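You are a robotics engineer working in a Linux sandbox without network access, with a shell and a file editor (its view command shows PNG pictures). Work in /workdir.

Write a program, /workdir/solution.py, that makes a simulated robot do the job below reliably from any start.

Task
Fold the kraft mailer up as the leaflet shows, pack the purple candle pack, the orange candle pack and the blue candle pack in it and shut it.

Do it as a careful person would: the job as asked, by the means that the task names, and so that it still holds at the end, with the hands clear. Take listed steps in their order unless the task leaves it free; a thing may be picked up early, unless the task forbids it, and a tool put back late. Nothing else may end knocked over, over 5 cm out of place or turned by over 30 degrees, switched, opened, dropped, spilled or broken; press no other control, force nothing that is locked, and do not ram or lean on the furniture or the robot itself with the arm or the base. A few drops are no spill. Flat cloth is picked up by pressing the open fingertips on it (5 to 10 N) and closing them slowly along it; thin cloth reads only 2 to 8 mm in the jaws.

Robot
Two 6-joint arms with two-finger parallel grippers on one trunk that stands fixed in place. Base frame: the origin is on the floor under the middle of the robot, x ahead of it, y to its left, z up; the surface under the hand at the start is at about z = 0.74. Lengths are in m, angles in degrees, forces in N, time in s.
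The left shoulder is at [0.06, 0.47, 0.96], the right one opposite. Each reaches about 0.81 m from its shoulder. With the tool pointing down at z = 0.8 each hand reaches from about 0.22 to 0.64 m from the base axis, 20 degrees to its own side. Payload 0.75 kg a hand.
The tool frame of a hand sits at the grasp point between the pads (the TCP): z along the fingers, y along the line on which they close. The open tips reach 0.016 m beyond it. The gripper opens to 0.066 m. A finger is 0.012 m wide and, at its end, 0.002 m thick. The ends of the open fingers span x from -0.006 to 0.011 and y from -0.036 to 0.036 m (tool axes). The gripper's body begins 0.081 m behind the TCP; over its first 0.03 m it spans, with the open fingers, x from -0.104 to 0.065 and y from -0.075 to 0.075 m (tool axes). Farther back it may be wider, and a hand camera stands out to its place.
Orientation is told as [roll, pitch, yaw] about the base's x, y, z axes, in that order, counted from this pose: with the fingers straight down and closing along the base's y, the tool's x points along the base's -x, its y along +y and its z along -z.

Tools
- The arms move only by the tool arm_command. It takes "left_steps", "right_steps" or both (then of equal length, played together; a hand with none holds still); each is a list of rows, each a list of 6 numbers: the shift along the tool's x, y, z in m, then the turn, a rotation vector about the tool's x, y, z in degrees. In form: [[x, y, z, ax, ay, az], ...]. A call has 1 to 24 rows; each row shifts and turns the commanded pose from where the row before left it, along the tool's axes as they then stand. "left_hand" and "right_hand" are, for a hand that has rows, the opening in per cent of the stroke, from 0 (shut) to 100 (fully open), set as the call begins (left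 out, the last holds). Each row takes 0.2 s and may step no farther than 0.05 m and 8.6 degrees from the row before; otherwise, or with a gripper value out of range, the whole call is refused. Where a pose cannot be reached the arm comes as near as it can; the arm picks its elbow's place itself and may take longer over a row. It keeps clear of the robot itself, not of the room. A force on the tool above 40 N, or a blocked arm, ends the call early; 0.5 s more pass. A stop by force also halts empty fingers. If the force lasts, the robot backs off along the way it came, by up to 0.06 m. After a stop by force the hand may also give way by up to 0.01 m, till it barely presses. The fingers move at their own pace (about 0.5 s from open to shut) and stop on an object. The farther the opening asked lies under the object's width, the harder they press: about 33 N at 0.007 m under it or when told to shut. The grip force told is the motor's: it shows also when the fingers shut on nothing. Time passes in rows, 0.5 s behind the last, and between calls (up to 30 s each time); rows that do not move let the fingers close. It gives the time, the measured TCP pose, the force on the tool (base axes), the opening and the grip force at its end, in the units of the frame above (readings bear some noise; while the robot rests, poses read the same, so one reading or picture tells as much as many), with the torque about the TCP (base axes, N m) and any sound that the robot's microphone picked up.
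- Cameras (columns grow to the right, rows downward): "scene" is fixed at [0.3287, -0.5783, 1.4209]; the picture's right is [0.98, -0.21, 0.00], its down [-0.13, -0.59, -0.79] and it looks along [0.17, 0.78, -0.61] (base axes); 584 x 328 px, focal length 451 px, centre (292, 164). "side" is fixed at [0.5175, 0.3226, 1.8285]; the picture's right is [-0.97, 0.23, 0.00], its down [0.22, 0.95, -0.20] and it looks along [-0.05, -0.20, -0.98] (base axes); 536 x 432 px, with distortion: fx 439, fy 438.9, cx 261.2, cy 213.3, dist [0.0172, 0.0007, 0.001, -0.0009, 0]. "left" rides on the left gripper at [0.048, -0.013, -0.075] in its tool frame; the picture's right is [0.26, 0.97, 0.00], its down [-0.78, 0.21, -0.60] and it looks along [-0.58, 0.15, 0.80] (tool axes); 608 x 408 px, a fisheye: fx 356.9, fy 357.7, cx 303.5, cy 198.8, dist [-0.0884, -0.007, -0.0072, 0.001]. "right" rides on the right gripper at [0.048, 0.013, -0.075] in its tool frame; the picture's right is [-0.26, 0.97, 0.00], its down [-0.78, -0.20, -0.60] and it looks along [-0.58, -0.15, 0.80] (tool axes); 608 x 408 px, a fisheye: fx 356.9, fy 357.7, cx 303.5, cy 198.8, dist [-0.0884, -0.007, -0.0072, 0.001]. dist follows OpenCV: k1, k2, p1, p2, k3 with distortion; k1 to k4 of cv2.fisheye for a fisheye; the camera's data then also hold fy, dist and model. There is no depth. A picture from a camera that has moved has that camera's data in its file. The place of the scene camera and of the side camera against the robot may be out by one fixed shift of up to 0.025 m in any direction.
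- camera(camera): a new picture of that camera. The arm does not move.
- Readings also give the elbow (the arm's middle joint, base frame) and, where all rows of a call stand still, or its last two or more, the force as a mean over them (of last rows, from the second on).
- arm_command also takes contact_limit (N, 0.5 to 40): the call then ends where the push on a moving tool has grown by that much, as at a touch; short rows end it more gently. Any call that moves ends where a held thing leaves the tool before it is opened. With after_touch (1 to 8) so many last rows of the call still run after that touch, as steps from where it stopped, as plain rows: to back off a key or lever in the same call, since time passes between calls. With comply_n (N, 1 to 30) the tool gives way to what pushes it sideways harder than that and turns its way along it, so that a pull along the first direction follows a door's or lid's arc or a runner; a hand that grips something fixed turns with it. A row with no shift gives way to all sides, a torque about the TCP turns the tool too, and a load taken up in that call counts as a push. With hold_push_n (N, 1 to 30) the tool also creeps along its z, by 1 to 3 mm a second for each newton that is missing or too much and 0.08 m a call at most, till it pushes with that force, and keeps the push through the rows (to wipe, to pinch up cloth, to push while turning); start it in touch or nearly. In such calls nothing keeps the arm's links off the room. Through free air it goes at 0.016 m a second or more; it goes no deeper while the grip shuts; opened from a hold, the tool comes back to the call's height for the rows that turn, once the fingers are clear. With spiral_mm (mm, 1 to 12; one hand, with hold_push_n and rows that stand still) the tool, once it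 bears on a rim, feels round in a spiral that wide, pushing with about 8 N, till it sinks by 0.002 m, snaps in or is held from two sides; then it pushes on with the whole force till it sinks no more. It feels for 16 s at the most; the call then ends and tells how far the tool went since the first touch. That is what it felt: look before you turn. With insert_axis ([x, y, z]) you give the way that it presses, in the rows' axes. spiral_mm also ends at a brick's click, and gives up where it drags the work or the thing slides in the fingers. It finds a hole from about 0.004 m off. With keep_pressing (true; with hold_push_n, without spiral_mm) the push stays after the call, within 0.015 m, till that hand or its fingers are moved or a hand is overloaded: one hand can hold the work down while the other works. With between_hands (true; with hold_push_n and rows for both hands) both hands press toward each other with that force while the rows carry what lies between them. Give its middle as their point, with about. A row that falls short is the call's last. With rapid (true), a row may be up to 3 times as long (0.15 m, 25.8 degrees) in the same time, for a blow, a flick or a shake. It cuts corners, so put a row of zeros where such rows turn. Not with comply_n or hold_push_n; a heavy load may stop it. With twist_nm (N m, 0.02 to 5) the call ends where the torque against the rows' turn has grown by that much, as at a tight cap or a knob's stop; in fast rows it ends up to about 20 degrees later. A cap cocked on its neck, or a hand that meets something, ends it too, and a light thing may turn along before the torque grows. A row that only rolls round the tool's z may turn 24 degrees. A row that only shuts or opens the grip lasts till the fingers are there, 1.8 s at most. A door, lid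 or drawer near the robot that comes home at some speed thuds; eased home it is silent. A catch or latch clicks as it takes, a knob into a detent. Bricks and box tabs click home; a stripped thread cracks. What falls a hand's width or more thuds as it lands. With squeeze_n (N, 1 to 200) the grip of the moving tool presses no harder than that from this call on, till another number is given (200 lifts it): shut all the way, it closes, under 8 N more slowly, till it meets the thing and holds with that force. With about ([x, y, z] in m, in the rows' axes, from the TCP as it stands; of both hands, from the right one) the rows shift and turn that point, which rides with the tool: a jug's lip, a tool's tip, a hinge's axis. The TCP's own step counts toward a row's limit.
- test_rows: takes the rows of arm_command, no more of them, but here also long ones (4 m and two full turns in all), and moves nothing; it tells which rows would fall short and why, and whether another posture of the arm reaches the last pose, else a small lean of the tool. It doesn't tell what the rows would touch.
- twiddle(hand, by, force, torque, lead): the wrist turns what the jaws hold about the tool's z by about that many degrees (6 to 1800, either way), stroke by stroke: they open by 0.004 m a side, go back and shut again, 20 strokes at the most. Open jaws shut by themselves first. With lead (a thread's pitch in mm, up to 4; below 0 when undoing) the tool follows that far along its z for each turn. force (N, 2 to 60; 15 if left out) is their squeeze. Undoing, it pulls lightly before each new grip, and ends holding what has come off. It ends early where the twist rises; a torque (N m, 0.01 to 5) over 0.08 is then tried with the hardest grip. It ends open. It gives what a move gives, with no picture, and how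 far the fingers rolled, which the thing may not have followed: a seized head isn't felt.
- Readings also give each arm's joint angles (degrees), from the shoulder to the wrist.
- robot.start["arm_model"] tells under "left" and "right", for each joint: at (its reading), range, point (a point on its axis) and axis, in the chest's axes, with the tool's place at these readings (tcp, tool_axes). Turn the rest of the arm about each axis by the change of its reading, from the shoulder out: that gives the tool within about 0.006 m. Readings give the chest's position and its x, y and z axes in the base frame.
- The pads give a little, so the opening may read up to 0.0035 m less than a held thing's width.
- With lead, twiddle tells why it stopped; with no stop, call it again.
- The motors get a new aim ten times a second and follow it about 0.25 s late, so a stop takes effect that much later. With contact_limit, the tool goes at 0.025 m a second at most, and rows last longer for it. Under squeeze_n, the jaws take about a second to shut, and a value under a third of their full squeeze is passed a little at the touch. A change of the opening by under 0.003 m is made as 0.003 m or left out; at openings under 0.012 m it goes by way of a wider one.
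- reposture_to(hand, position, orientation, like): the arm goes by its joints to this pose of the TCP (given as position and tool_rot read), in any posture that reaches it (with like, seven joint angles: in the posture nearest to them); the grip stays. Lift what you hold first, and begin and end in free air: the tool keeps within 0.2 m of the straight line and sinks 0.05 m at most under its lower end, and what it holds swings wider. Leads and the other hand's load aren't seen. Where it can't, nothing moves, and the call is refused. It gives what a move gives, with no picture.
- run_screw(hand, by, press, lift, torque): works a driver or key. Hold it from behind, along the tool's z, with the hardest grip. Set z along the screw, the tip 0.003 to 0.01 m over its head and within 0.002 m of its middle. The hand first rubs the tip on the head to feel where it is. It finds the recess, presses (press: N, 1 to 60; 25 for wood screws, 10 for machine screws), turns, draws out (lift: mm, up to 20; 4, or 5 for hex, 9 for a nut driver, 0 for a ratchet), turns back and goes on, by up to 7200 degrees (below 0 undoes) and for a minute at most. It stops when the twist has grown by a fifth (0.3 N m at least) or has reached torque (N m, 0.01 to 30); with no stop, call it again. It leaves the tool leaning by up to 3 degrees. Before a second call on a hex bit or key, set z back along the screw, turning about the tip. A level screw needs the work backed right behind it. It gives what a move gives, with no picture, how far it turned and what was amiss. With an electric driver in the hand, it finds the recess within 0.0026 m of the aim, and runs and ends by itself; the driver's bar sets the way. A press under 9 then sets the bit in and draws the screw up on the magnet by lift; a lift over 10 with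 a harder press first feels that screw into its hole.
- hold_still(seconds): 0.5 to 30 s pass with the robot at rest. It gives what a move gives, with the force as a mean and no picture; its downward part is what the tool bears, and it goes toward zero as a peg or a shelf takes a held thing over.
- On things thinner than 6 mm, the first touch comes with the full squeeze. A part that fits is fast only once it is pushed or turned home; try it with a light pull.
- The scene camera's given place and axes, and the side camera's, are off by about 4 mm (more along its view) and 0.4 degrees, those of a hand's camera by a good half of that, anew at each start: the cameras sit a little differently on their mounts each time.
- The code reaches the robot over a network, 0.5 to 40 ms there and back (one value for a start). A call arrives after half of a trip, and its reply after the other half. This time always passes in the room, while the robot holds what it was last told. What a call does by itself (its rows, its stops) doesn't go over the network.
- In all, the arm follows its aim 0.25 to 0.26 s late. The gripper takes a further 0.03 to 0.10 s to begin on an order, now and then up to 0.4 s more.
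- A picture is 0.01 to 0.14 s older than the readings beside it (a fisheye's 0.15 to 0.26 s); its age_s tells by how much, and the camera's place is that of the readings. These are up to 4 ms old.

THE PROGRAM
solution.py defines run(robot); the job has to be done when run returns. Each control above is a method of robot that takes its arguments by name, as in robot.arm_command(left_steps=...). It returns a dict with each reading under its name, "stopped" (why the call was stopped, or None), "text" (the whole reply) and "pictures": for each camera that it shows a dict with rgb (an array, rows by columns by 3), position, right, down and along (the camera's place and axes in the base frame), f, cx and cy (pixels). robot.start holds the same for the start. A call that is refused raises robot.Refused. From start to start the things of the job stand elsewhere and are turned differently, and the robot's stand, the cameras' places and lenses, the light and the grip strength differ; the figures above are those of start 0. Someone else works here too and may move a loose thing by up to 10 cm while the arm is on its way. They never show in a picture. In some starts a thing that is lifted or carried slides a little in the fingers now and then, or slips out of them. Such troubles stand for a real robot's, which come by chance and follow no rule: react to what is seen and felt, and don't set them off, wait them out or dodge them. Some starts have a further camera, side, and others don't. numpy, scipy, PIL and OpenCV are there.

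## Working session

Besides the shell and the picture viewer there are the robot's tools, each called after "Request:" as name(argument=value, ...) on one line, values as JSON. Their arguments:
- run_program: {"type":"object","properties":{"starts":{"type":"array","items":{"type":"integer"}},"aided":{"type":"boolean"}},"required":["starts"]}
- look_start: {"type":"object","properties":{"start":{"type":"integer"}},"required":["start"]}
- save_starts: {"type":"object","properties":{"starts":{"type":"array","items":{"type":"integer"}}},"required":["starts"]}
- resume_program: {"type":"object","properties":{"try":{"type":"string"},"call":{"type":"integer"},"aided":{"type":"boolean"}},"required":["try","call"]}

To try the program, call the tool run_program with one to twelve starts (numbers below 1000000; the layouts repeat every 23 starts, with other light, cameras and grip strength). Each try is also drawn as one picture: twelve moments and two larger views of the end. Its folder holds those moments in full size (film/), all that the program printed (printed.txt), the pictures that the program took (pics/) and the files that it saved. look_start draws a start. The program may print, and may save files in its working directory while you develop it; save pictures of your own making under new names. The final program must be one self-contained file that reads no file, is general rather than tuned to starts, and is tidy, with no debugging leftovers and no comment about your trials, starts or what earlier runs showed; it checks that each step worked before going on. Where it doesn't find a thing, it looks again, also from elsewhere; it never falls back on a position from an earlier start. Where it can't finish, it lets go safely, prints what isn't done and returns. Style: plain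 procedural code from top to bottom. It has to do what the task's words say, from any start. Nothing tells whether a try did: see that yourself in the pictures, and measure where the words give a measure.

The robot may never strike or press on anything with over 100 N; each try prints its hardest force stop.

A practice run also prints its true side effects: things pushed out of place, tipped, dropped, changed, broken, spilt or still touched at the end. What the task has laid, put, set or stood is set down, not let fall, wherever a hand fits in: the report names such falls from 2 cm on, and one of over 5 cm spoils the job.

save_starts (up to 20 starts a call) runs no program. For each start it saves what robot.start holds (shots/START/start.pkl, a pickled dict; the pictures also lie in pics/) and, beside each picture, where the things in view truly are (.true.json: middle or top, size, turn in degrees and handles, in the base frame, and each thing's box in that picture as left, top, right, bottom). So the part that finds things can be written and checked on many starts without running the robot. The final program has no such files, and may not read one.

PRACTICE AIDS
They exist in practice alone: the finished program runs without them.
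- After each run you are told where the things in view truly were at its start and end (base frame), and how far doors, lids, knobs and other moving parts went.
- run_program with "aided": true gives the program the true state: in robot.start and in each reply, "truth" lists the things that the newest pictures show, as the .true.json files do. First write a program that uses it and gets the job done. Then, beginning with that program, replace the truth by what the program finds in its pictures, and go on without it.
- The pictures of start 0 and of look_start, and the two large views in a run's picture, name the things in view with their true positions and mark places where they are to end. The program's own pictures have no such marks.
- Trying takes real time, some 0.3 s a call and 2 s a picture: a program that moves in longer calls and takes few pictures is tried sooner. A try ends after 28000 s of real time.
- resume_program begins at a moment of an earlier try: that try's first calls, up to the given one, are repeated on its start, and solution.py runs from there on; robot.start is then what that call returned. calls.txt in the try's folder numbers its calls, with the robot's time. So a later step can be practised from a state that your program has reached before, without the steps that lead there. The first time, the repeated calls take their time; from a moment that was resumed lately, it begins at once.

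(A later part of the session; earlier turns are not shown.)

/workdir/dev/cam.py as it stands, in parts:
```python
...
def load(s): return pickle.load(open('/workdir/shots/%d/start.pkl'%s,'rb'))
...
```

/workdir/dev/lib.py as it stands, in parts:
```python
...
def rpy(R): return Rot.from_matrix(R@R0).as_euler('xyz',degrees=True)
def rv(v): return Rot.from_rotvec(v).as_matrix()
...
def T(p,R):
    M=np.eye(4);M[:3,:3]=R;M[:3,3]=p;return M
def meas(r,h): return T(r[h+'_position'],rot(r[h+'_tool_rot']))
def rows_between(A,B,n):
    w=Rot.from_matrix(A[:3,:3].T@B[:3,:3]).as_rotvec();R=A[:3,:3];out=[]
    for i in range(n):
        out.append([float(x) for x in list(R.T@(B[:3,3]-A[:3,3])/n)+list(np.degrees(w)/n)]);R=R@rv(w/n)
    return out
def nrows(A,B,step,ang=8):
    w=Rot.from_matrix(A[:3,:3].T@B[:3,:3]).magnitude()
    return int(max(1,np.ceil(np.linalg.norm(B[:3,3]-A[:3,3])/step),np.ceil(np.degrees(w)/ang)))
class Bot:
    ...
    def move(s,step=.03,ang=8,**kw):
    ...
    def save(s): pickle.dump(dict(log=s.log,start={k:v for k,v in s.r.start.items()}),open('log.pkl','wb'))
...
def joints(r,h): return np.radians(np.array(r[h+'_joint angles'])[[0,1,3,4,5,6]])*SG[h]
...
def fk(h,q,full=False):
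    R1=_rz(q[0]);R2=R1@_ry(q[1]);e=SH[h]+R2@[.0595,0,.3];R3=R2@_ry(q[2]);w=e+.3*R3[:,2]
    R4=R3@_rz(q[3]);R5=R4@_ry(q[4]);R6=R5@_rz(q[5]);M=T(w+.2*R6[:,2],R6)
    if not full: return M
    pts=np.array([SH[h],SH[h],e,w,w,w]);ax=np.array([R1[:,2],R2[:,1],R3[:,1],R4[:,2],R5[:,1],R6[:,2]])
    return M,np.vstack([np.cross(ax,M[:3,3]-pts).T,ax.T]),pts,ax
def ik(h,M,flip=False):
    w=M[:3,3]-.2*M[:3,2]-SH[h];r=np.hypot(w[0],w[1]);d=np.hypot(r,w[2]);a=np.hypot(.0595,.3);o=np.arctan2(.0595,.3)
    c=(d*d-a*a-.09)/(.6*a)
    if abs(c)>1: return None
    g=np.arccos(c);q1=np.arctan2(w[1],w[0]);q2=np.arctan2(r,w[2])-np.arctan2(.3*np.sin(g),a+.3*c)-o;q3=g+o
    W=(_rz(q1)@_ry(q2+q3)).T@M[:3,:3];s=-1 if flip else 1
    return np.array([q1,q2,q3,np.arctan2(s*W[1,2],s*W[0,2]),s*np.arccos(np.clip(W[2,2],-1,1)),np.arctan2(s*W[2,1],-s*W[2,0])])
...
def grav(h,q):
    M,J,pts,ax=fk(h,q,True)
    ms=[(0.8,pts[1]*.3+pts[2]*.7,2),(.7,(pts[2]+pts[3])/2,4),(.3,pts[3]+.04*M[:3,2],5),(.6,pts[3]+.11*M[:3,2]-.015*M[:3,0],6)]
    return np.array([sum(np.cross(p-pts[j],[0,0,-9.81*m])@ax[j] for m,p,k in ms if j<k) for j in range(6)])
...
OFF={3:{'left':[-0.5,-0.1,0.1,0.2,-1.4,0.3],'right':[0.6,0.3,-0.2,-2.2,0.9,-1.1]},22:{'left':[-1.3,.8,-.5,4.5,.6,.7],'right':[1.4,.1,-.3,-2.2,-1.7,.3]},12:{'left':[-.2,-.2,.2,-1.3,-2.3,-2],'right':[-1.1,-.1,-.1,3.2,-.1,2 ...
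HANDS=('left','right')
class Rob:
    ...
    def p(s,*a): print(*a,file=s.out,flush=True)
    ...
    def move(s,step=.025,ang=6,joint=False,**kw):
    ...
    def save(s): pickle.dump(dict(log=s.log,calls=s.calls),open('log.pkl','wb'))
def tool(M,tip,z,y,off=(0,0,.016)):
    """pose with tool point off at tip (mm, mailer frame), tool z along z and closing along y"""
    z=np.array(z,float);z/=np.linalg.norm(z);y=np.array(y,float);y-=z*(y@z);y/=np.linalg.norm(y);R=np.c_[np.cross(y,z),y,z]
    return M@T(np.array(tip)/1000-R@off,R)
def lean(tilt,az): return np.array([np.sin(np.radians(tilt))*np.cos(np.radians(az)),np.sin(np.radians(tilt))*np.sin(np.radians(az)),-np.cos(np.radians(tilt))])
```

```bash
cd /workdir; R=runs/$(ls runs | tail -1); cut -c1-85 $R/out.txt | tail -30; cat > dev/t8.py <<E
from lib import *
C=pickle.load(open('/workdir/$R/log.pkl','rb'))['calls']
h='left';E=[];Tq=[]
for cmd,r in C:
    if r['stopped']: continue
    qc=ik(h,cmd[h]);q=ik(h,meas(r,h));M,J,_,_=fk(h,q,True)
    E.append(qc-q);Tq.append(-J.T@np.r_[r[h+'_contact_force'],r[h+'_wrist_torque']])
E=np.array(E);Tq=np.array(Tq)
for e,t in list(zip(E,Tq))[3:40]: print(np.degrees(e).round(2),t.round(2))
E
cd dev; python3 t8.py
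```

```text
#29 z l at [327.9 381.3  -0.5] err [-2.1  1.3 -3.5] F [-0.3 -0.8 -5.9] gap 0.0 q [-18
#30 z l at [328.4 382.7  57. ] err [-1.6  2.7 -3. ] F [-1.   0.7 -5.6] gap 0.0 q [-18
#34 z l at [558.8 421.1  11.3] err [-1.2  1.1  1.3] F [-3.8  1.8  3.9] gap 0.0 q [-16
#35 z l at [557.6 421.6   5.6] err [-2.4  1.6 -0.4] F [-8.7  1.6  2.2] gap 0.0 q [-16
#36 z l at [559.5 422.1   4.5] err [-0.5  2.1  0.5] F [-5.6  0.7  3.8] gap 0.0 q [-16
#37 z l at [560.1 421.5   3.4] err [0.1 1.5 1.4] F [-6.   0.9  2.7] gap 0.0 q [-16  4
#38 z l at [559.7 421.7   0.8] err [-0.3  1.7  0.8] F [-7.5  1.9  3.5] gap 0.0 q [-16
#39 z l at [559.8 421.6   0. ] err [-0.2  1.6  2. ] F [-12.1   3.    6.5] gap 0.0 q [
#40 z l at [559.9 421.5  -0.1] err [-0.1  1.5  3.9] F [-12.1   3.2   9.5] gap 0.0 q [
#41 z l at [560.  421.4  -0.3] err [-0.   1.4  6.7] F [-15.    2.4  13. ] gap 0.0 q [
#42 z l at [560.1 421.3  -0.5] err [0.1 1.3 9.5] F [-17.4   3.4  17. ] gap 0.0 q [-16
#43 z l at [560.1 421.1  -0.5] err [ 0.1  1.1 12.5] F [-18.8   2.6  20.7] gap 0.0 q [
#44 xy l at [560.1 421.   -0.6] err [-2.9  1.  12.4] F [-24.3   1.8  22.1] gap 0.0 q 
#45 xy l at [560.3 420.8  -0.9] err [-5.7  0.8 12.1] F [-28.    3.1  25.2] gap 0.0 q 
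#46 xy l at [560.  421.1  -0.4] err [ 0.   1.1 12.6] F [ 0.1 -1.3 10.9] gap 0.0 q [-1
#47 xy l at [559.8 421.2  -0.2] err [ 2.8  1.2 12.8] F [ 2.6 -1.8  8.1] gap 0.0 q [-1
#48 xy l at [559.9 421.2  -0. ] err [ 5.9  1.2 13. ] F [ 4.5 -1.8  7.9] gap 0.0 q [-1
#49 xy l at [560.2 421.   -0.5] err [ 0.2  1.  12.5] F [-19.9   2.7  21.2] gap 0.0 q 
#50 xy l at [560.1 421.   -0.4] err [ 0.1 -4.  12.6] F [-2.2 -5.1 13.8] gap 0.0 q [-1
#51 xy l at [560.  421.1  -0.3] err [ 0.  -8.9 12.7] F [ 1.4 -5.3  9.8] gap 0.0 q [-1
#52 xy l at [560.2 421.   -0.4] err [ 0.2  1.  12.6] F [-18.8   3.6  20. ] gap 0.0 q 
#53 xy l at [560.2 421.   -0.6] err [ 0.2  6.  12.4] F [-20.5   4.7  22.1] gap 0.0 q 
#54 xy l at [560.2 420.9  -0.6] err [ 0.2 10.9 12.4] F [-20.2   6.9  21.7] gap 0.0 q 
#55 xy l at [560.2 421.1  -0.3] err [ 0.2  1.1 12.7] F [ 0.5 -3.  10. ] gap 0.0 q [-1
#56 z l at [560.1 421.1  -0.2] err [0.1 1.1 9.8] F [ 2.8 -2.5  6.1] gap 0.0 q [-16  4
#57 z l at [560.  421.3  -0. ] err [-0.   1.3  6. ] F [ 6.3 -3.7  1.5] gap 0.0 q [-16
#58 z l at [560.  421.6  -0.1] err [-0.   1.6  2.9] F [ 9.  -3.8 -2.6] gap 0.0 q [-16
#59 z l at [560.2 421.    1. ] err [0.2 1.  1. ] F [12.3 -3.4 -4.8] gap 0.0 q [-16  4
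#60 z l at [560.5 420.7   3.2] err [0.5 0.7 0.2] F [ 8.4 -2.5 -6. ] gap 0.0 q [-16  4
#61 z l at [559.2 420.9  58.2] err [-0.8  0.9 -1.8] F [-1.6 -0.6 -4.8] gap 0.0 q [-16
[ 0.19  0.19  0.19  2.79  0.39 -2.26] [0.14 1.1  0.96 0.08 0.14 0.03]
[ 0.19  0.11  0.21  2.68  0.31 -2.17] [ 0.23  0.76  0.36  0.02 -0.1  -0.04]
[ 0.2   0.43  0.18  2.64  0.12 -2.02] [-0.04  2.7   0.28  0.   -0.64  0.02]
[ 0.2   0.82  0.17  2.64 -0.29 -2.03] [-0.02  3.63 -0.32  0.05 -1.23  0.05]
[ 0.14  1.28  0.09  2.83 -0.67 -2.26] [-0.35  5.77  0.13 -0.04 -1.59  0.06]
[ 0.13  1.87  0.03  2.83 -1.27 -2.27] [-0.24  7.52 -1.49 -0.01 -3.    0.08]
[ 1.17  1.64 -0.29  0.46 -0.88  0.21] [ 1.65  6.1  -1.76  0.85 -2.74  0.19]
[ 1.18  0.   -0.18  0.52 -0.32  0.16] [ 2.03  1.44 -0.82  0.69 -0.73 -0.03]
[ 0.34 -0.61 -0.13  0.09 -0.1   0.  ] [ 0.1  -1.29 -1.08  0.15 -0.17  0.09]
[ 0.26 -0.86 -0.13 -0.05  0.03  0.04] [ 0.15 -1.57 -0.68  0.16  0.13  0.09]
[ 0.04 -0.43 -0.66 -0.06  0.21 -0.2 ] [-0.14 -1.65 -1.43 -0.   -0.11  0.04]
[ 0.2   0.38 -0.98  0.53  0.29 -0.49] [-1.02 -0.83 -3.09  0.33 -1.99 -0.04]
[ 0.12  0.35 -0.03  0.54 -0.42 -0.5 ] [-0.72  0.98 -0.7  -0.14 -1.08 -0.04]
[ 0.15  0.12 -0.18  0.47 -0.57 -0.48] [-0.33 -0.78 -2.74  0.42 -1.81 -0.08]
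[ 0.16  0.15 -0.21  0.04 -0.39 -0.09] [-0.08  0.67 -1.21  0.19 -1.24 -0.03]
[ 0.15  0.3  -0.36  0.14 -0.22 -0.11] [-0.15 -0.03 -1.67  0.25 -1.34 -0.07]
[ 0.13  0.25 -0.5   0.17 -0.21 -0.15] [-0.57  0.06 -2.06  0.23 -1.67 -0.05]
[ 0.14  0.38 -0.48  0.22 -0.34 -0.22] [-0.84  0.66 -2.98  0.27 -2.56 -0.05]
[ 0.18  0.55 -0.43  0.19 -0.61 -0.27] [-0.94  2.1  -2.34  0.08 -2.7  -0.07]
[ 0.22  0.84 -0.4   0.2  -0.95 -0.37] [-0.37  3.25 -2.51  0.21 -3.28 -0.11]
[ 0.32  1.16 -0.49  0.02 -1.19 -0.34] [-0.7   4.67 -2.54  0.02 -3.93 -0.16]
[ 0.38  1.47 -0.5   0.03 -1.54 -0.43] [-0.21  6.22 -2.14 -0.02 -4.26 -0.19]
[ 0.48  1.75 -1.16 -0.11 -1.39  0.26] [ 0.33  5.88 -3.62  0.49 -5.27 -0.06]
[ 0.6   1.74 -1.29  0.04 -1.93  0.18] [-0.12  6.62 -4.26  0.43 -6.19 -0.06]
[ 0.07 -0.39  0.59  0.09 -2.13 -0.33] [ 0.51  4.86  2.03 -0.54 -0.86 -0.14]
[-0.05 -0.42  0.81  0.01 -1.7  -0.34] [ 0.66  4.12  2.44 -0.47 -0.13 -0.12]
[-0.13 -0.5   1.09 -0.19 -1.32 -0.35] [ 0.57  4.47  3.14 -0.72  0.26 -0.08]
[ 0.41  1.61 -0.81 -0.25 -1.08  0.08] [-0.37  6.31 -2.35  0.03 -4.51 -0.  ]
[ 0.95  0.54  0.27  0.04 -1.6   0.15] [ 2.45  6.13  2.37  0.03 -0.92 -0.04]
[ 1.36 -0.09  0.26  0.42 -1.41 -0.16] [ 2.37  4.96  2.81  0.   -0.05 -0.01]
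[ 0.06  1.64 -0.85 -0.3  -1.04 -0.16] [-0.75  5.82 -2.4  -0.17 -4.37 -0.14]
[-0.43  1.41 -0.53 -0.34 -1.56 -0.45] [-1.12  6.47 -2.59 -0.41 -4.86 -0.22]
[-0.96  1.42 -0.58 -0.37 -1.64 -0.71] [-2.18  6.17 -2.82 -0.7  -5.02 -0.28]
[ 0.44 -0.29  0.41 -0.03 -1.91  0.28] [ 1.25  4.76  2.31 -0.28 -0.49  0.02]
[ 0.39 -0.59  0.39 -0.12 -1.45  0.15] [ 0.93  3.34  2.24 -0.32  0.09  0.01]
[ 0.34 -0.97  0.33 -0.19 -0.95  0.24] [ 1.38  1.93  2.62 -0.17  1.08  0.03]
[ 0.28 -1.28  0.32 -0.2  -0.58  0.33] [ 1.35  0.54  2.71 -0.17  1.8   0.02]
```

```bash
cd /workdir; sed -i 's/\[3:40\]/[:3]/' dev/t8.py; (cd dev; python3 t8.py); cat > solution.py <<'E'
import sys; sys.path.insert(0,'/workdir/dev')
from lib import *
def run(robot):
    M=np.eye(4);M[2,3]=.74;b=Rob(robot,OFF[3],M)
    try: go(b,M)
    finally: b.save()
def go(b,M):
    b.move(left=tool(M,(400,150,60),lean(20,0),(0,1,0)),right=tool(M,(400,-100,120),lean(20,90),(1,0,0)),joint=True)
    q0={h:ik(h,b.cmd[h]) for h in HANDS}
    for d in list(np.arange(0,2.1,.3))+[2.1,2.1]+list(np.arange(1.8,-.7,-.3))+[-.6,-.6,0,1,5,5,0,0]:
        rows={}
        for h in HANDS:
            B=fk(h,q0[h]+np.radians(d)*np.array([1,-1,1,1,1,1]));rows[h+'_steps']=rows_between(b.cmd[h],B,1 if nrows(b.cmd[h],B,.04)==1 else 4);b.cmd[h]=B
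        r=b.r.arm_command(**rows)
        b.p('%.1f'%d,*[(np.degrees(ik(h,meas(r,h))-q0[h])*[1,-1,1,1,1,1]).round(2) for h in HANDS],r['clock'])
E
```

```text
[ 0.29 -0.87  0.2   2.19  0.66 -1.89] [ 0.41 -0.09  2.15  0.21  1.2   0.04]
[ 0.25  0.29  0.25  2.48  0.21 -2.11] [0.15 1.23 0.8  0.11 0.03 0.05]
[ 0.19  0.2   0.18  2.7   0.49 -2.16] [0.17 1.18 1.27 0.12 0.29 0.05]
```

Request:
run_program(starts=[3])

```text
start 3: the program ran to its end; ended at 25 s after 28 calls; force stops 0; side effects: none; picture: runs/008_start3/film.png
truly, at the start (base frame, m): kraft mailer middle [0.362, 0.038, 0.741], turned -51.0 degrees; candle pack middle [0.321, -0.263, 0.787], turned -179.0 degrees; kraft mailer inside top [0.365, 0.041, 0.743], turned -51.0 degrees; candle pack middle [0.322, -0.327, 0.787], turned -179.0 degrees; candle pack middle [0.324, -0.391, 0.787], turned -179.0 degrees; kraft mailer front wall middle [0.295, -0.016, 0.741], turned to 0.0 degrees (shut 90.0, open 0.0); order rack middle [0.322, -0.327, 0.756], turned -179.0 degrees; kraft mailer left front ear middle [0.218, 0.08, 0.741], turned to -0.0 degrees (shut 90.0, open 0.0); kraft mailer right front ear middle [0.374, -0.112, 0.741], turned to -0.0 degrees (shut 90.0, open 0.0); kraft mailer left outer wall middle [0.277, 0.144, 0.741], turned to -0.0 degrees (shut 90.0, open 0.0); red t-shirt middle [0.67, -0.457, 0.767], its own corners (two of the hem, then the upper outer ends) [[0.644, -0.534, 0.745], [0.567, -0.38, 0.745], [0.695, -0.393, 0.745], [0.683, -0.478, 0.745]], the middle of its top edge [0.697, -0.39, 0.746], 19% lying open; kraft mailer right outer wall middle [0.448, -0.067, 0.741], turned to -0.0 degrees (shut 90.0, open 0.0); kraft mailer back wall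 middle [0.43, 0.093, 0.741], turned to -0.0 degrees (shut 90.0, open 0.0); kraft mailer left wall top middle [0.254, 0.171, 0.741], turned to -0.0 degrees (shut 90.0, open 0.0); plastic tray middle [0.65, -0.47, 0.758], turned -90.0 degrees; kraft mailer left back ear middle [0.35, 0.188, 0.741], turned to 0.0 degrees (shut 90.0, open 0.0)
truly, at the end (base frame, m): kraft mailer middle [0.362, 0.038, 0.741], turned -51.0 degrees; candle pack middle [0.321, -0.263, 0.787], turned -179.0 degrees; kraft mailer inside top [0.365, 0.041, 0.743], turned -51.0 degrees; candle pack middle [0.322, -0.327, 0.787], turned -179.0 degrees; candle pack middle [0.324, -0.391, 0.787], turned -179.0 degrees; kraft mailer left back ear middle [0.35, 0.188, 0.741], turned to 0.0 degrees (shut 90.0, open 0.0); kraft mailer back wall middle [0.43, 0.093, 0.741], turned to -0.0 degrees (shut 90.0, open 0.0); kraft mailer left lid wing middle [0.422, 0.236, 0.741], turned to 0.0 degrees (shut 90.0, open 0.0); kraft mailer lid middle [0.495, 0.146, 0.741], turned to -0.0 degrees (shut 90.0, open 0.0); kraft mailer right front ear middle [0.374, -0.112, 0.741], turned to -0.0 degrees (shut 90.0, open 0.0); kraft mailer left outer wall middle [0.277, 0.144, 0.741], turned to -0.0 degrees (shut 90.0, open 0.0); kraft mailer right outer wall middle [0.448, -0.067, 0.741], turned to -0.0 degrees (shut 90.0, open 0.0); kraft mailer right wall top middle [0.471, -0.095, 0.741], turned to 0.0 degrees (shut 90.0, open 0.0); kraft mailer right inner wall middle [0.493, -0.123, 0.741], turned to 0.0 degrees (shut 90.0, open 0.0); kraft mailer left wall top middle [0.254, 0.171, 0.741], turned to -0.0 degrees (shut 90.0, open 0.0); kraft mailer left inner wall middle [0.232, 0.199, 0.741], turned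 to 0.0 degrees (shut 90.0, open 0.0)
truly, parts that move: kraft mailer front wall turns from 90 (shut) to 0 (open) degrees: 0 at the start, 0 to 0 on the way, 0 at the end; kraft mailer left front ear turns from 90 (shut) to 0 (open) degrees: -0 at the start, -0 to -0 on the way, -0 at the end; kraft mailer right front ear turns from 90 (shut) to 0 (open) degrees: -0 at the start, -0 to -0 on the way, -0 at the end; kraft mailer left outer wall turns from 90 (shut) to 0 (open) degrees: -0 at the start, -0 to -0 on the way, -0 at the end; kraft mailer right outer wall turns from 90 (shut) to 0 (open) degrees: -0 at the start, -0 to -0 on the way, -0 at the end; kraft mailer back wall turns from 90 (shut) to 0 (open) degrees: -0 at the start, -0 to -0 on the way, -0 at the end; kraft mailer left wall top turns from 90 (shut) to 0 (open) degrees: -0 at the start, -0 to -0 on the way, -0 at the end; kraft mailer left back ear turns from 90 (shut) to 0 (open) degrees: 0 at the start, 0 to 0 on the way, 0 at the end
```

```bash
cd /workdir; cat runs/$(ls runs | tail -1)/out.txt
```

```text
0.0 [-0.16 -0.77 -0.33 -1.03 -0.12  0.47] [-0.15  0.27  0.5  -0.93  0.15 -0.18] 4.7
0.3 [-0.06 -0.33  0.34 -0.07 -0.36  0.32] [ 0.07  0.3   0.52 -0.76 -0.24  0.37] 5.4
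0.6 [ 0.22 -0.16  0.34  0.09  0.21  0.42] [ 0.28  0.26  0.45 -0.31  0.72  0.66] 6.2
0.9 [0.54 0.22 0.66 0.06 0.51 0.95] [ 0.63  0.27  0.78 -0.34  0.62  0.83] 7.0
1.2 [0.74 0.52 1.03 0.43 0.67 0.93] [0.71 0.26 1.18 0.63 0.78 1.08] 7.8
1.5 [1.21 0.65 1.15 0.6  0.9  1.53] [1.18 0.45 1.46 0.74 0.94 1.43] 8.5
1.8 [1.38 1.22 1.59 0.87 1.26 1.61] [1.52 0.67 1.51 0.88 1.28 1.79] 9.2
2.1 [1.84 1.57 2.09 1.34 1.38 1.91] [1.92 1.02 1.81 0.97 1.72 2.32] 9.9
2.1 [1.85 1.56 2.06 1.39 1.49 1.89] [1.94 1.05 1.87 0.98 1.69 2.34] 10.7
2.1 [1.85 1.57 2.08 1.39 1.48 1.9 ] [1.94 1.09 1.9  0.98 1.69 2.33] 11.4
1.8 [1.88 1.65 2.16 1.24 1.76 1.95] [1.94 1.06 1.86 0.97 1.7  2.34] 12.1
1.5 [1.93 1.62 2.05 0.75 1.44 2.02] [1.78 1.05 1.79 0.68 1.65 2.31] 12.8
1.2 [1.66 1.64 1.89 0.44 1.04 1.96] [1.36 1.03 1.23 0.46 1.66 1.91] 13.6
0.9 [1.3  1.65 1.74 0.43 0.58 1.28] [1.06 1.01 1.22 0.37 1.05 1.31] 14.3
0.6 [0.89 1.35 1.23 0.03 0.6  0.88] [0.73 0.6  0.88 0.11 0.88 0.97] 15.0
0.3 [ 0.62  1.01  0.87 -0.34  0.35  0.73] [ 0.33  0.45  0.67 -0.27  0.56  0.39] 15.7
-0.0 [ 0.36  0.64  0.59 -0.58  0.08  0.45] [ 0.29  0.12  0.34 -0.71  0.21  0.36] 16.4
-0.3 [-0.06  0.34  0.29 -0.67 -0.64 -0.05] [ 0.02 -0.21 -0.11 -1.19  0.17  0.46] 17.4
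-0.6 [-0.34 -0.03 -0.01 -0.96 -0.7  -0.48] [-0.41 -0.37 -0.1  -1.21 -0.46 -0.26] 18.1
-0.6 [-0.33 -0.04 -0.08 -1.03 -0.71 -0.51] [-0.43 -0.43 -0.24 -1.24 -0.38 -0.23] 18.8
-0.6 [-0.34 -0.04 -0.1  -1.04 -0.68 -0.5 ] [-0.43 -0.43 -0.26 -1.24 -0.35 -0.23] 19.5
0.0 [-0.36 -0.09 -0.17 -0.41 -0.43 -0.34] [-0.32 -0.39 -0.19 -0.93 -0.22  0.4 ] 20.3
1.0 [0.57 0.16 0.67 0.27 0.45 0.61] [ 0.74 -0.38  0.45 -0.15  0.78  1.1 ] 21.0
5.0 [4.57 4.24 4.4  3.86 4.64 5.27] [4.9  3.67 4.29 3.71 4.73 5.1 ] 22.3
5.0 [4.55 4.25 4.43 3.94 4.73 5.19] [4.91 3.7  4.35 3.72 4.71 5.1 ] 23.0
0.0 [ 0.19  0.76  0.69 -0.38 -0.12  0.43] [ 0.16  0.06  0.24 -0.76  0.38  0.66] 24.3
0.0 [ 0.23  0.76  0.7  -0.48 -0.28  0.45] [ 0.18  0.03  0.19 -0.84  0.31  0.73] 25.1
```

```bash
cd /workdir/dev; cat > t8.py <<E
from lib import *
C=pickle.load(open('/workdir/runs/007_start3/log.pkl','rb'))['calls']
h='left'
for cmd,r in C[:4]+C[8:11]+C[26:32]:
    print(cmd[h][:3,3],rpy(cmd[h][:3,:3]).round(1),r[h+'_position'],r[h+'_tool_rot'],np.degrees(ik(h,cmd[h])).round(1),np.degrees(joints(r,h)),r['clock'])
E
python3 t8.py; cat ../runs/007_start3/calls.txt | head -5
```

```text
[0.3279 0.3853 0.7875] [0.6 1.3 0.6] [0.3274, 0.3795, 0.7838] [-0.6, 1.7, 0.3] [-17.6  12.6 134.6   0.2  34.2 -18.4] [-17.9  13.5 134.4  -2.   33.5 -16.6] 4.6
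[0.3248 0.3864 0.7629] [0.9 2.2 1.2] [0.3267, 0.38, 0.7649] [-0.5, 1.9, 1.0] [-17.6  17.4 134.9   0.3  30.1 -19.1] [-17.9  17.2 134.7  -2.2  29.8 -16.9] 6.2
[0.3247 0.3864 0.7589] [0.9 2.2 1.2] [0.3268, 0.38, 0.7603] [-0.6, 1.8, 1.2] [-17.6  18.2 134.9   0.3  29.3 -19.1] [-17.8  18.1 134.7  -2.4  28.8 -16.9] 6.9
[0.3247 0.3864 0.757 ] [0.9 2.2 1.2] [0.3265, 0.38, 0.7583] [-0.6, 1.9, 1.2] [-17.6  18.6 134.9   0.3  28.9 -19.1] [-17.8  18.4 134.7  -2.4  28.5 -16.9] 7.7
[0.3255 0.3861 0.7463] [0.9 2.1 1.2] [0.3265, 0.3803, 0.7557] [-0.6, 1.9, 1.3] [-17.6  20.8 134.8   0.3  26.7 -19.1] [-17.8  19.  134.7  -2.5  27.9 -16.8] 11.3
[0.3262 0.3859 0.7435] [0.8 2.  1.2] [0.3268, 0.378, 0.7558] [-0.8, 1.7, 1.2] [-17.6  21.4 134.6   0.3  26.1 -19.1] [-18.   19.  134.7  -3.   27.8 -16.5] 12.1
[0.3294 0.3849 0.7414] [0.7 1.6 1.2] [0.3271, 0.3784, 0.7557] [-0.2, 1.5, 0.9] [-17.6  22.  134.2   0.3  25.5 -19.1] [-18.4  19.  134.7  -1.5  27.7 -17.9] 13.1
[0.3307 0.3845 0.7589] [0.5 1.  0.5] [0.3267, 0.3839, 0.7556] [0.7, 1.8, 0.3] [-17.6  18.4 134.5   0.3  28.2 -18.4] [-18.   19.  134.7   0.3  28.3 -18.4] 28.3
[0.3306 0.3845 0.7618] [0.5 1.  0.5] [0.3265, 0.3846, 0.7573] [0.8, 1.9, 0.3] [-17.6  17.8 134.5   0.3  28.8 -18.4] [-17.9  18.7 134.6   0.3  28.7 -18.4] 29.1
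[0.3321 0.3842 0.8192] [0.5 0.9 0.6] [0.327, 0.3858, 0.8149] [0.8, 1.7, 0.3] [-17.6   7.3 133.    0.3  40.7 -18.4] [-17.7   7.8 133.7   0.3  40.4 -18.2] 30.2
[0.5594 0.421  0.7873] [25.5 -4.1  1.7] [0.5547, 0.4188, 0.7856] [25.1, -3.4, 1.3] [-15.5  45.2  77.4  28.4  64.5 -32.2] [-15.7  44.9  78.4  27.9  64.2 -31.7] 32.9
[0.557  0.4216 0.7654] [25.6 -3.8  1.7] [0.5558, 0.4197, 0.7679] [25.3, -3.4, 1.6] [-15.5  47.5  77.8  29.   62.4 -33.4] [-15.6  47.2  77.8  28.5  63.  -32.9] 35.5
[0.558  0.4214 0.7621] [25.5 -3.9  1.7] [0.5547, 0.4201, 0.7622] [25.5, -3.1, 1.6] [-15.5  47.9  77.6  29.1  62.1 -33.6] [-15.6  47.9  77.8  28.6  62.7 -33.1] 36.2
1 4.6 s arm_command
2 5.5 s arm_command
3 6.2 s arm_command
4 6.9 s arm_command
5 7.7 s arm_command
```

```bash
cd /workdir/dev; cat > t6.py <<'E'
from vis import *
from scipy.optimize import least_squares
S=[]
for st in (3,22,12):
    D=pickle.load(open('/workdir/runs/005_start%d/log.pkl'%st,'rb'))
    for h in('left','right'):
        L=[l for l in D['log'][2:] if l['cam']==h]
        C=[l['cmd'][h] for l in L];Q=np.array([ik(h,meas(l['read'],h)) for l in L]);Qc=np.array([ik(h,c) for c in C])
        S.append((h,meas(D['start'],h),C[1:],Q[1:],np.tanh(np.degrees(np.diff(Qc,axis=0))/2),np.array([grav(h,q) for q in Q[1:]])))
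def f(x,show=False):
    r=[]
    for i,(h,A,C,Q,sg,G) in enumerate(S):
        d=x[24+6*i:30+6*i];B=T(A[:3,3]+d[:3],rv(d[3:])@A[:3,:3]);X=B@np.linalg.inv(A)
        e=np.degrees(np.array([ik(h,X@c) for c in C])-Q)
        m=x[:6]+x[6:12]*G+sg*(x[12:18]+x[18:24]*np.abs(G))
        r.append(e-m)
        if show: print(h,(d[:3]*1000).round(1),rpy(B[:3,:3]).round(2),rpy(A[:3,:3]).round(2),(e-m).std(0).round(2),(e-m).mean(0).round(2))
    return np.r_[np.concatenate(r).ravel(),x[:24]*.05]
s=least_squares(f,np.zeros(60),x_scale=np.r_[np.ones(24),np.ones(36)*.01],loss='soft_l1',f_scale=.2);f(s.x,True);print(s.x[:24].reshape(4,6))
print(np.vstack([a[5] for a in S]).mean(0),np.vstack([a[5] for a in S]).std(0))
E
python3 t6.py
```

```text
left [-1.1  0.4 14.2] [-0.27 -0.08 -0.21] [ 1.3  0.6 -0.2] [0.14 0.23 0.47 0.15 0.34 0.19] [-0.    0.   -0.    0.01  0.06 -0.03]
right [ 2.1 -0.5  9.4] [-0.02 -0.17  0.27] [-0.3  1.2  0.2] [0.12 0.18 0.26 0.15 0.19 0.18] [-0.01  0.03 -0.05  0.    0.04  0.01]
left [-0.1  0.5 15.2] [-0.37  0.05 -0.34] [ 1.2  0.9 -0.3] [0.13 0.23 0.26 0.12 0.21 0.17] [ 0.    0.01  0.01 -0.02 -0.04 -0.02]
right [ 1.5 -0.7  5.6] [ 0.16 -0.18  0.17] [-0.3  0.9  0.1] [0.14 0.24 0.42 0.13 0.27 0.2 ] [-0.01 -0.01 -0.    0.01 -0.04  0.02]
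left [-0.1 -1.2 11.9] [-0.17 -0.1  -0.23] [ 1.   0.8 -0.2] [0.11 0.13 0.19 0.14 0.17 0.16] [ 0.   -0.01 -0.04 -0.03 -0.   -0.02]
right [0.1 0.7 9.6] [ 0.02 -0.14  0.19] [-0.9  0.9  0.3] [0.12 0.16 0.27 0.19 0.24 0.27] [-0.   -0.01  0.05  0.    0.    0.07]
[[ 0.0001 -0.53    0.402  -0.0518  0.0594  0.0008]
 [ 0.     -0.1192 -0.2246 -0.6621 -0.5138  0.8643]
 [ 0.2285 -0.0615  0.251   0.0525  0.0335  0.3409]
 [-0.      0.0969  0.0358  0.3454  0.2055 -1.0051]]
[0.     8.2107 3.4534 0.0337 0.034  0.0051] [0.     1.1078 0.3428 0.2032 0.174  0.0262]
```

```bash
cd /workdir; ls; ls dev runs; cat dev/lib.py
```

```text
dev
geo.py
m1.png
m2.png
m3.png
pics
runs
shots
solution.py
start0
dev:
__pycache__
cam.py
lib.py
t1.py
t2.py
t3.py
t4.py
t5.py
t6.py
t7.py
t8.py
vis.py

runs:
003_start0
004_start3
005_start12
005_start22
005_start3
006_start3
007_start3
008_start3
import numpy as np, os, sys, time, pickle, cv2
from scipy.spatial.transform import Rotation as Rot
np.set_printoptions(precision=4,suppress=True,linewidth=200)
R0=np.diag([-1.,1,-1])
def rot(rpy): return Rot.from_euler('xyz',rpy,degrees=True).as_matrix()@R0
def rpy(R): return Rot.from_matrix(R@R0).as_euler('xyz',degrees=True)
def rv(v): return Rot.from_rotvec(v).as_matrix()
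def Rz(a): return rv([0,0,np.radians(a)])
def Ry(a): return rv([0,np.radians(a),0])
def Rx(a): return rv([np.radians(a),0,0])
def T(p,R):
    M=np.eye(4);M[:3,:3]=R;M[:3,3]=p;return M
def meas(r,h): return T(r[h+'_position'],rot(r[h+'_tool_rot']))
def rows_between(A,B,n):
    w=Rot.from_matrix(A[:3,:3].T@B[:3,:3]).as_rotvec();R=A[:3,:3];out=[]
    for i in range(n):
        out.append([float(x) for x in list(R.T@(B[:3,3]-A[:3,3])/n)+list(np.degrees(w)/n)]);R=R@rv(w/n)
    return out
def nrows(A,B,step,ang=8):
    w=Rot.from_matrix(A[:3,:3].T@B[:3,:3]).magnitude()
    return int(max(1,np.ceil(np.linalg.norm(B[:3,3]-A[:3,3])/step),np.ceil(np.degrees(w)/ang)))
class Bot:
    def __init__(s,robot):
        s.r=robot;s.last=robot.start;s.cmd={h:meas(robot.start,h) for h in('left','right')};s.log=[];s.verbose=True
    def move(s,step=.03,ang=8,**kw):
        tg={h:kw.pop(h) for h in('left','right') if h in kw}
        tg={h:(v if isinstance(v,list) else [v]) for h,v in tg.items()}
        rows={h:[] for h in tg};cur={h:s.cmd[h] for h in tg}
        for i in range(len(next(iter(tg.values())))):
            n=max(nrows(cur[h],tg[h][i],step,ang) for h in tg)
            for h in tg: rows[h]+=rows_between(cur[h],tg[h][i],n);cur[h]=tg[h][i]
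        N=len(next(iter(rows.values())))
        for k in range(0,N,24):
            r=s.r.arm_command(**{h+'_steps':rows[h][k:k+24] for h in tg},**kw);s.last=r
            if r['stopped']: break
        for h in tg:
            s.cmd[h]=cur[h]
            if s.verbose: print(' ',h,cur[h][:3,3],np.round(rpy(cur[h][:3,:3]),1),'err',np.round(1000*(np.array(r[h+'_position'])-cur[h][:3,3]),1),'F',r[h+'_contact_force'],'gap',r[h+'_finger_gap'],'t',r['clock'])
        extra=[l for l in r['text'].split('\n') if not l.startswith(('left','right','chest','clock','truth'))]
        if extra or r['stopped']: print('   !!',r['stopped'],extra)
        if r['stopped']:
            for h in tg: s.cmd[h]=meas(r,h)
        return r
    def snap(s,cam,tag=''):
        r=s.r.camera(camera=cam)
        s.log.append(dict(tag=tag,cam=cam,pic=r['pictures'][cam],truth=r.get('truth'),read={k:v for k,v in s.last.items() if k not in('pictures','truth')},cmd=dict(s.cmd)))
        return r
    def save(s): pickle.dump(dict(log=s.log,start={k:v for k,v in s.r.start.items()}),open('log.pkl','wb'))
def mailer(truth):
    m=[t for t in truth if t['name']=='kraft mailer'][0]
    return T([m['centre'][0],m['centre'][1],0.74],Rz(m['yaw']))
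def angles(truth): return {t['name'][13:]:t['now'] for t in truth if 'now' in t}


SH={'left':np.array([.06,.47,.96]),'right':np.array([.06,-.47,.96])}
SG={'left':np.array([-1,1,1,-1,1,-1.]),'right':np.ones(6)}
LIM=np.radians([[-175,175],[-104,70],[2,178],[-175,175],[-105,126],[-175,175]])
def joints(r,h): return np.radians(np.array(r[h+'_joint angles'])[[0,1,3,4,5,6]])*SG[h]
def _ry(a): c,s=np.cos(a),np.sin(a);return np.array([[c,0,s],[0,1,0],[-s,0,c]])
def _rz(a): c,s=np.cos(a),np.sin(a);return np.array([[c,-s,0],[s,c,0],[0,0,1]])
def fk(h,q,full=False):
    R1=_rz(q[0]);R2=R1@_ry(q[1]);e=SH[h]+R2@[.0595,0,.3];R3=R2@_ry(q[2]);w=e+.3*R3[:,2]
    R4=R3@_rz(q[3]);R5=R4@_ry(q[4]);R6=R5@_rz(q[5]);M=T(w+.2*R6[:,2],R6)
    if not full: return M
    pts=np.array([SH[h],SH[h],e,w,w,w]);ax=np.array([R1[:,2],R2[:,1],R3[:,1],R4[:,2],R5[:,1],R6[:,2]])
    return M,np.vstack([np.cross(ax,M[:3,3]-pts).T,ax.T]),pts,ax
def ik(h,M,flip=False):
    w=M[:3,3]-.2*M[:3,2]-SH[h];r=np.hypot(w[0],w[1]);d=np.hypot(r,w[2]);a=np.hypot(.0595,.3);o=np.arctan2(.0595,.3)
    c=(d*d-a*a-.09)/(.6*a)
    if abs(c)>1: return None
    g=np.arccos(c);q1=np.arctan2(w[1],w[0]);q2=np.arctan2(r,w[2])-np.arctan2(.3*np.sin(g),a+.3*c)-o;q3=g+o
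    W=(_rz(q1)@_ry(q2+q3)).T@M[:3,:3];s=-1 if flip else 1
    return np.array([q1,q2,q3,np.arctan2(s*W[1,2],s*W[0,2]),s*np.arccos(np.clip(W[2,2],-1,1)),np.arctan2(s*W[2,1],-s*W[2,0])])
def ok(q,m=4): return q is not None and np.all(q>LIM[:,0]+np.radians(m)) and np.all(q<LIM[:,1]-np.radians(m)) and q[2]>np.radians(22) and abs(q[4])>np.radians(10)
def jpath(h,A,B,step=.04,ang=7.5):
    qa,qb=ik(h,A),ik(h,B);n=max(nrows(A,B,step,ang),int(np.ceil(np.degrees(np.abs(qb-qa).max())/12)))
    while True:
        P=[A]+[fk(h,qa+(qb-qa)*(i+1)/n) for i in range(n-1)]+[B]
        if all(nrows(P[i],P[i+1],step,ang)==1 for i in range(n)): return P[1:]
        n+=1

def grav(h,q):
    M,J,pts,ax=fk(h,q,True)
    ms=[(0.8,pts[1]*.3+pts[2]*.7,2),(.7,(pts[2]+pts[3])/2,4),(.3,pts[3]+.04*M[:3,2],5),(.6,pts[3]+.11*M[:3,2]-.015*M[:3,0],6)]
    return np.array([sum(np.cross(p-pts[j],[0,0,-9.81*m])@ax[j] for m,p,k in ms if j<k) for j in range(6)])
def band(h,q):
    """lead of the command over the joint at which it starts to move down / up"""
    g=grav(h,q)
    sag=np.array([0,.27*g[1]-1.7,.1,-.45,.8*g[4],.15]);f=np.array([.18,.08*g[1]+.12,.32,.05,.05,.32])
    return np.radians(-sag-f),np.radians(-sag+f)
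OFF={3:{'left':[-0.5,-0.1,0.1,0.2,-1.4,0.3],'right':[0.6,0.3,-0.2,-2.2,0.9,-1.1]},22:{'left':[-1.3,.8,-.5,4.5,.6,.7],'right':[1.4,.1,-.3,-2.2,-1.7,.3]},12:{'left':[-.2,-.2,.2,-1.3,-2.3,-2],'right':[-1.1,-.1,-.1,3.2,-.1,2.1]}}
HANDS=('left','right')
class Rob:
    def __init__(s,robot,off,M=None):
        s.r=robot;s.last=robot.start;s.off={h:np.radians(off[h]) for h in HANDS};s.log=[];s.calls=[];s.M=M;s.out=open('out.txt','w')
        s.cmd={h:meas(robot.start,h) for h in HANDS};s.des={h:s.q(h) for h in HANDS};s.lead={h:np.zeros(6) for h in HANDS};s.n=0
    def p(s,*a): print(*a,file=s.out,flush=True)
    def q(s,h): return ik(h,meas(s.last,h),s.last[h+'_joint angles'][5]<0)+s.off[h]
    def pose(s,h): return fk(h,s.q(h))
    def send(s,Q,**kw):
        """Q: hand -> list of true joint vectors, one per row"""
        rows={}
        for h,qs in Q.items():
            rows[h]=[]
            for q in qs:
                lo,hi=band(h,q);s.lead[h]=np.clip(s.lead[h]+4*(q-s.des[h]),lo,hi);s.des[h]=q
                B=fk(h,q-s.off[h]+s.lead[h]);rows[h]+=rows_between(s.cmd[h],B,1);s.cmd[h]=B
        N=len(next(iter(rows.values())))
        for k in range(0,N,24):
            r=s.r.arm_command(**{h+'_steps':rows[h][k:k+24] for h in rows},**kw);s.last=r;s.n+=1
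            extra=[l for l in r['text'].split('\n') if not l.startswith(('left','right','chest','clock','truth','stops so'))]
            s.calls.append((dict(s.cmd),{k:v for k,v in r.items() if k not in('pictures','truth')}))
            if extra or r['stopped']: s.p('   !!',r['stopped'],extra)
            if r['stopped']:
                for h in HANDS: s.cmd[h]=meas(r,h);s.des[h]=s.q(h);s.lead[h]*=0
                break
        return r
    def move(s,step=.025,ang=6,joint=False,**kw):
        tg={h:kw.pop(h) for h in HANDS if h in kw}
        tg={h:(v if isinstance(v,list) else [v]) for h,v in tg.items()}
        Q={h:[] for h in tg};cur={h:s.des[h] for h in tg}
        for i in range(len(next(iter(tg.values())))):
            A={h:fk(h,cur[h]) for h in tg};qb={h:ik(h,tg[h][i]) for h in tg}
            for h in tg:
                if not ok(qb[h],2): s.p('NOT OK',h,None if qb[h] is None else np.degrees(qb[h]).round());raise RuntimeError('reach')
            n=max(max(nrows(A[h],tg[h][i],step,ang),int(np.ceil(np.degrees(np.abs(qb[h]-cur[h]).max())/10))) for h in tg)
            while True:
                q={}
                for h in tg:
                    B=tg[h][i];w=Rot.from_matrix(A[h][:3,:3].T@B[:3,:3]).as_rotvec()
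                    q[h]=[cur[h]+(qb[h]-cur[h])*t if joint else ik(h,T(A[h][:3,3]+(B[:3,3]-A[h][:3,3])*t,A[h][:3,:3]@rv(w*t))) for t in np.arange(1,n+1)/n]
                if all(nrows(fk(h,a),fk(h,b),step*1.01,ang*1.01)==1 for h in tg for a,b in zip([cur[h]]+q[h],q[h])): break
                n+=1
            for h in tg: Q[h]+=q[h];cur[h]=qb[h]
        return s.send(Q,**kw)
    def settle(s,*hs,n=3,tol=.001):
        for i in range(n):
            rows={}
            for h in hs:
                e=s.des[h]-s.q(h)
                if np.linalg.norm(fk(h,s.des[h])[:3,3]-s.pose(h)[:3,3])<tol: continue
                lo,hi=band(h,s.des[h]);d=s.lead[h]+e;mid=(lo+hi)/2;w=(hi-lo)/2*.8
                s.lead[h]=np.where(np.abs(e)<np.radians(.05),s.lead[h],np.where(e>0,np.maximum(d,mid+w),np.minimum(d,mid-w)))
                B=fk(h,s.des[h]-s.off[h]+s.lead[h]);rows[h+'_steps']=rows_between(s.cmd[h],B,2);s.cmd[h]=B
            if not rows: break
            s.last=s.r.arm_command(**rows);s.n+=1
    def grip(s,**kw):
        k={}
        for h in HANDS:
            if h in kw: k[h+'_steps']=[[0]*6]*3;k[h+'_hand']=kw.pop(h)
        s.last=s.r.arm_command(**k,**kw);s.n+=1
    def say(s,tag,*hs,tip=(0,0,.016)):
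        for h in hs:
            Mi=np.linalg.inv(s.M);a=(Mi@s.pose(h)@np.r_[tip,1])[:3]*1000;d=(Mi@fk(h,s.des[h])@np.r_[tip,1])[:3]*1000
            s.p('#%d'%s.n,tag,h[0],'at',a.round(1),'err',(a-d).round(1),'F',(Mi[:3,:3]@s.last[h+'_contact_force']).round(1),'gap',s.last[h+'_finger_gap'],'q',np.degrees(s.q(h)).round().astype(int))
    def snap(s,cam,tag=''):
        r=s.r.camera(camera=cam);s.n+=1
        s.log.append(dict(tag=tag,cam=cam,pic=r['pictures'][cam],truth=r.get('truth'),read={k:v for k,v in s.last.items() if k not in('pictures','truth')},pose={h:s.pose(h) for h in HANDS}))
        if r.get('truth'):
            m=[t for t in r['truth'] if t['name']=='kraft mailer']
            s.p('#%d'%s.n,tag,cam,m and (m[0]['centre'],m[0]['yaw'],m[0]['tilt']),{''.join(w[0] for w in k.split()):round(v) for k,v in angles(r['truth']).items() if abs(v)>.5})
            if m: s.Mnow=mailer(r['truth'])
        return r
    def save(s): pickle.dump(dict(log=s.log,calls=s.calls),open('log.pkl','wb'))
def tool(M,tip,z,y,off=(0,0,.016)):
    """pose with tool point off at tip (mm, mailer frame), tool z along z and closing along y"""
    z=np.array(z,float);z/=np.linalg.norm(z);y=np.array(y,float);y-=z*(y@z);y/=np.linalg.norm(y);R=np.c_[np.cross(y,z),y,z]
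    return M@T(np.array(tip)/1000-R@off,R)
def lean(tilt,az): return np.array([np.sin(np.radians(tilt))*np.cos(np.radians(az)),np.sin(np.radians(tilt))*np.sin(np.radians(az)),-np.cos(np.radians(tilt))])
```

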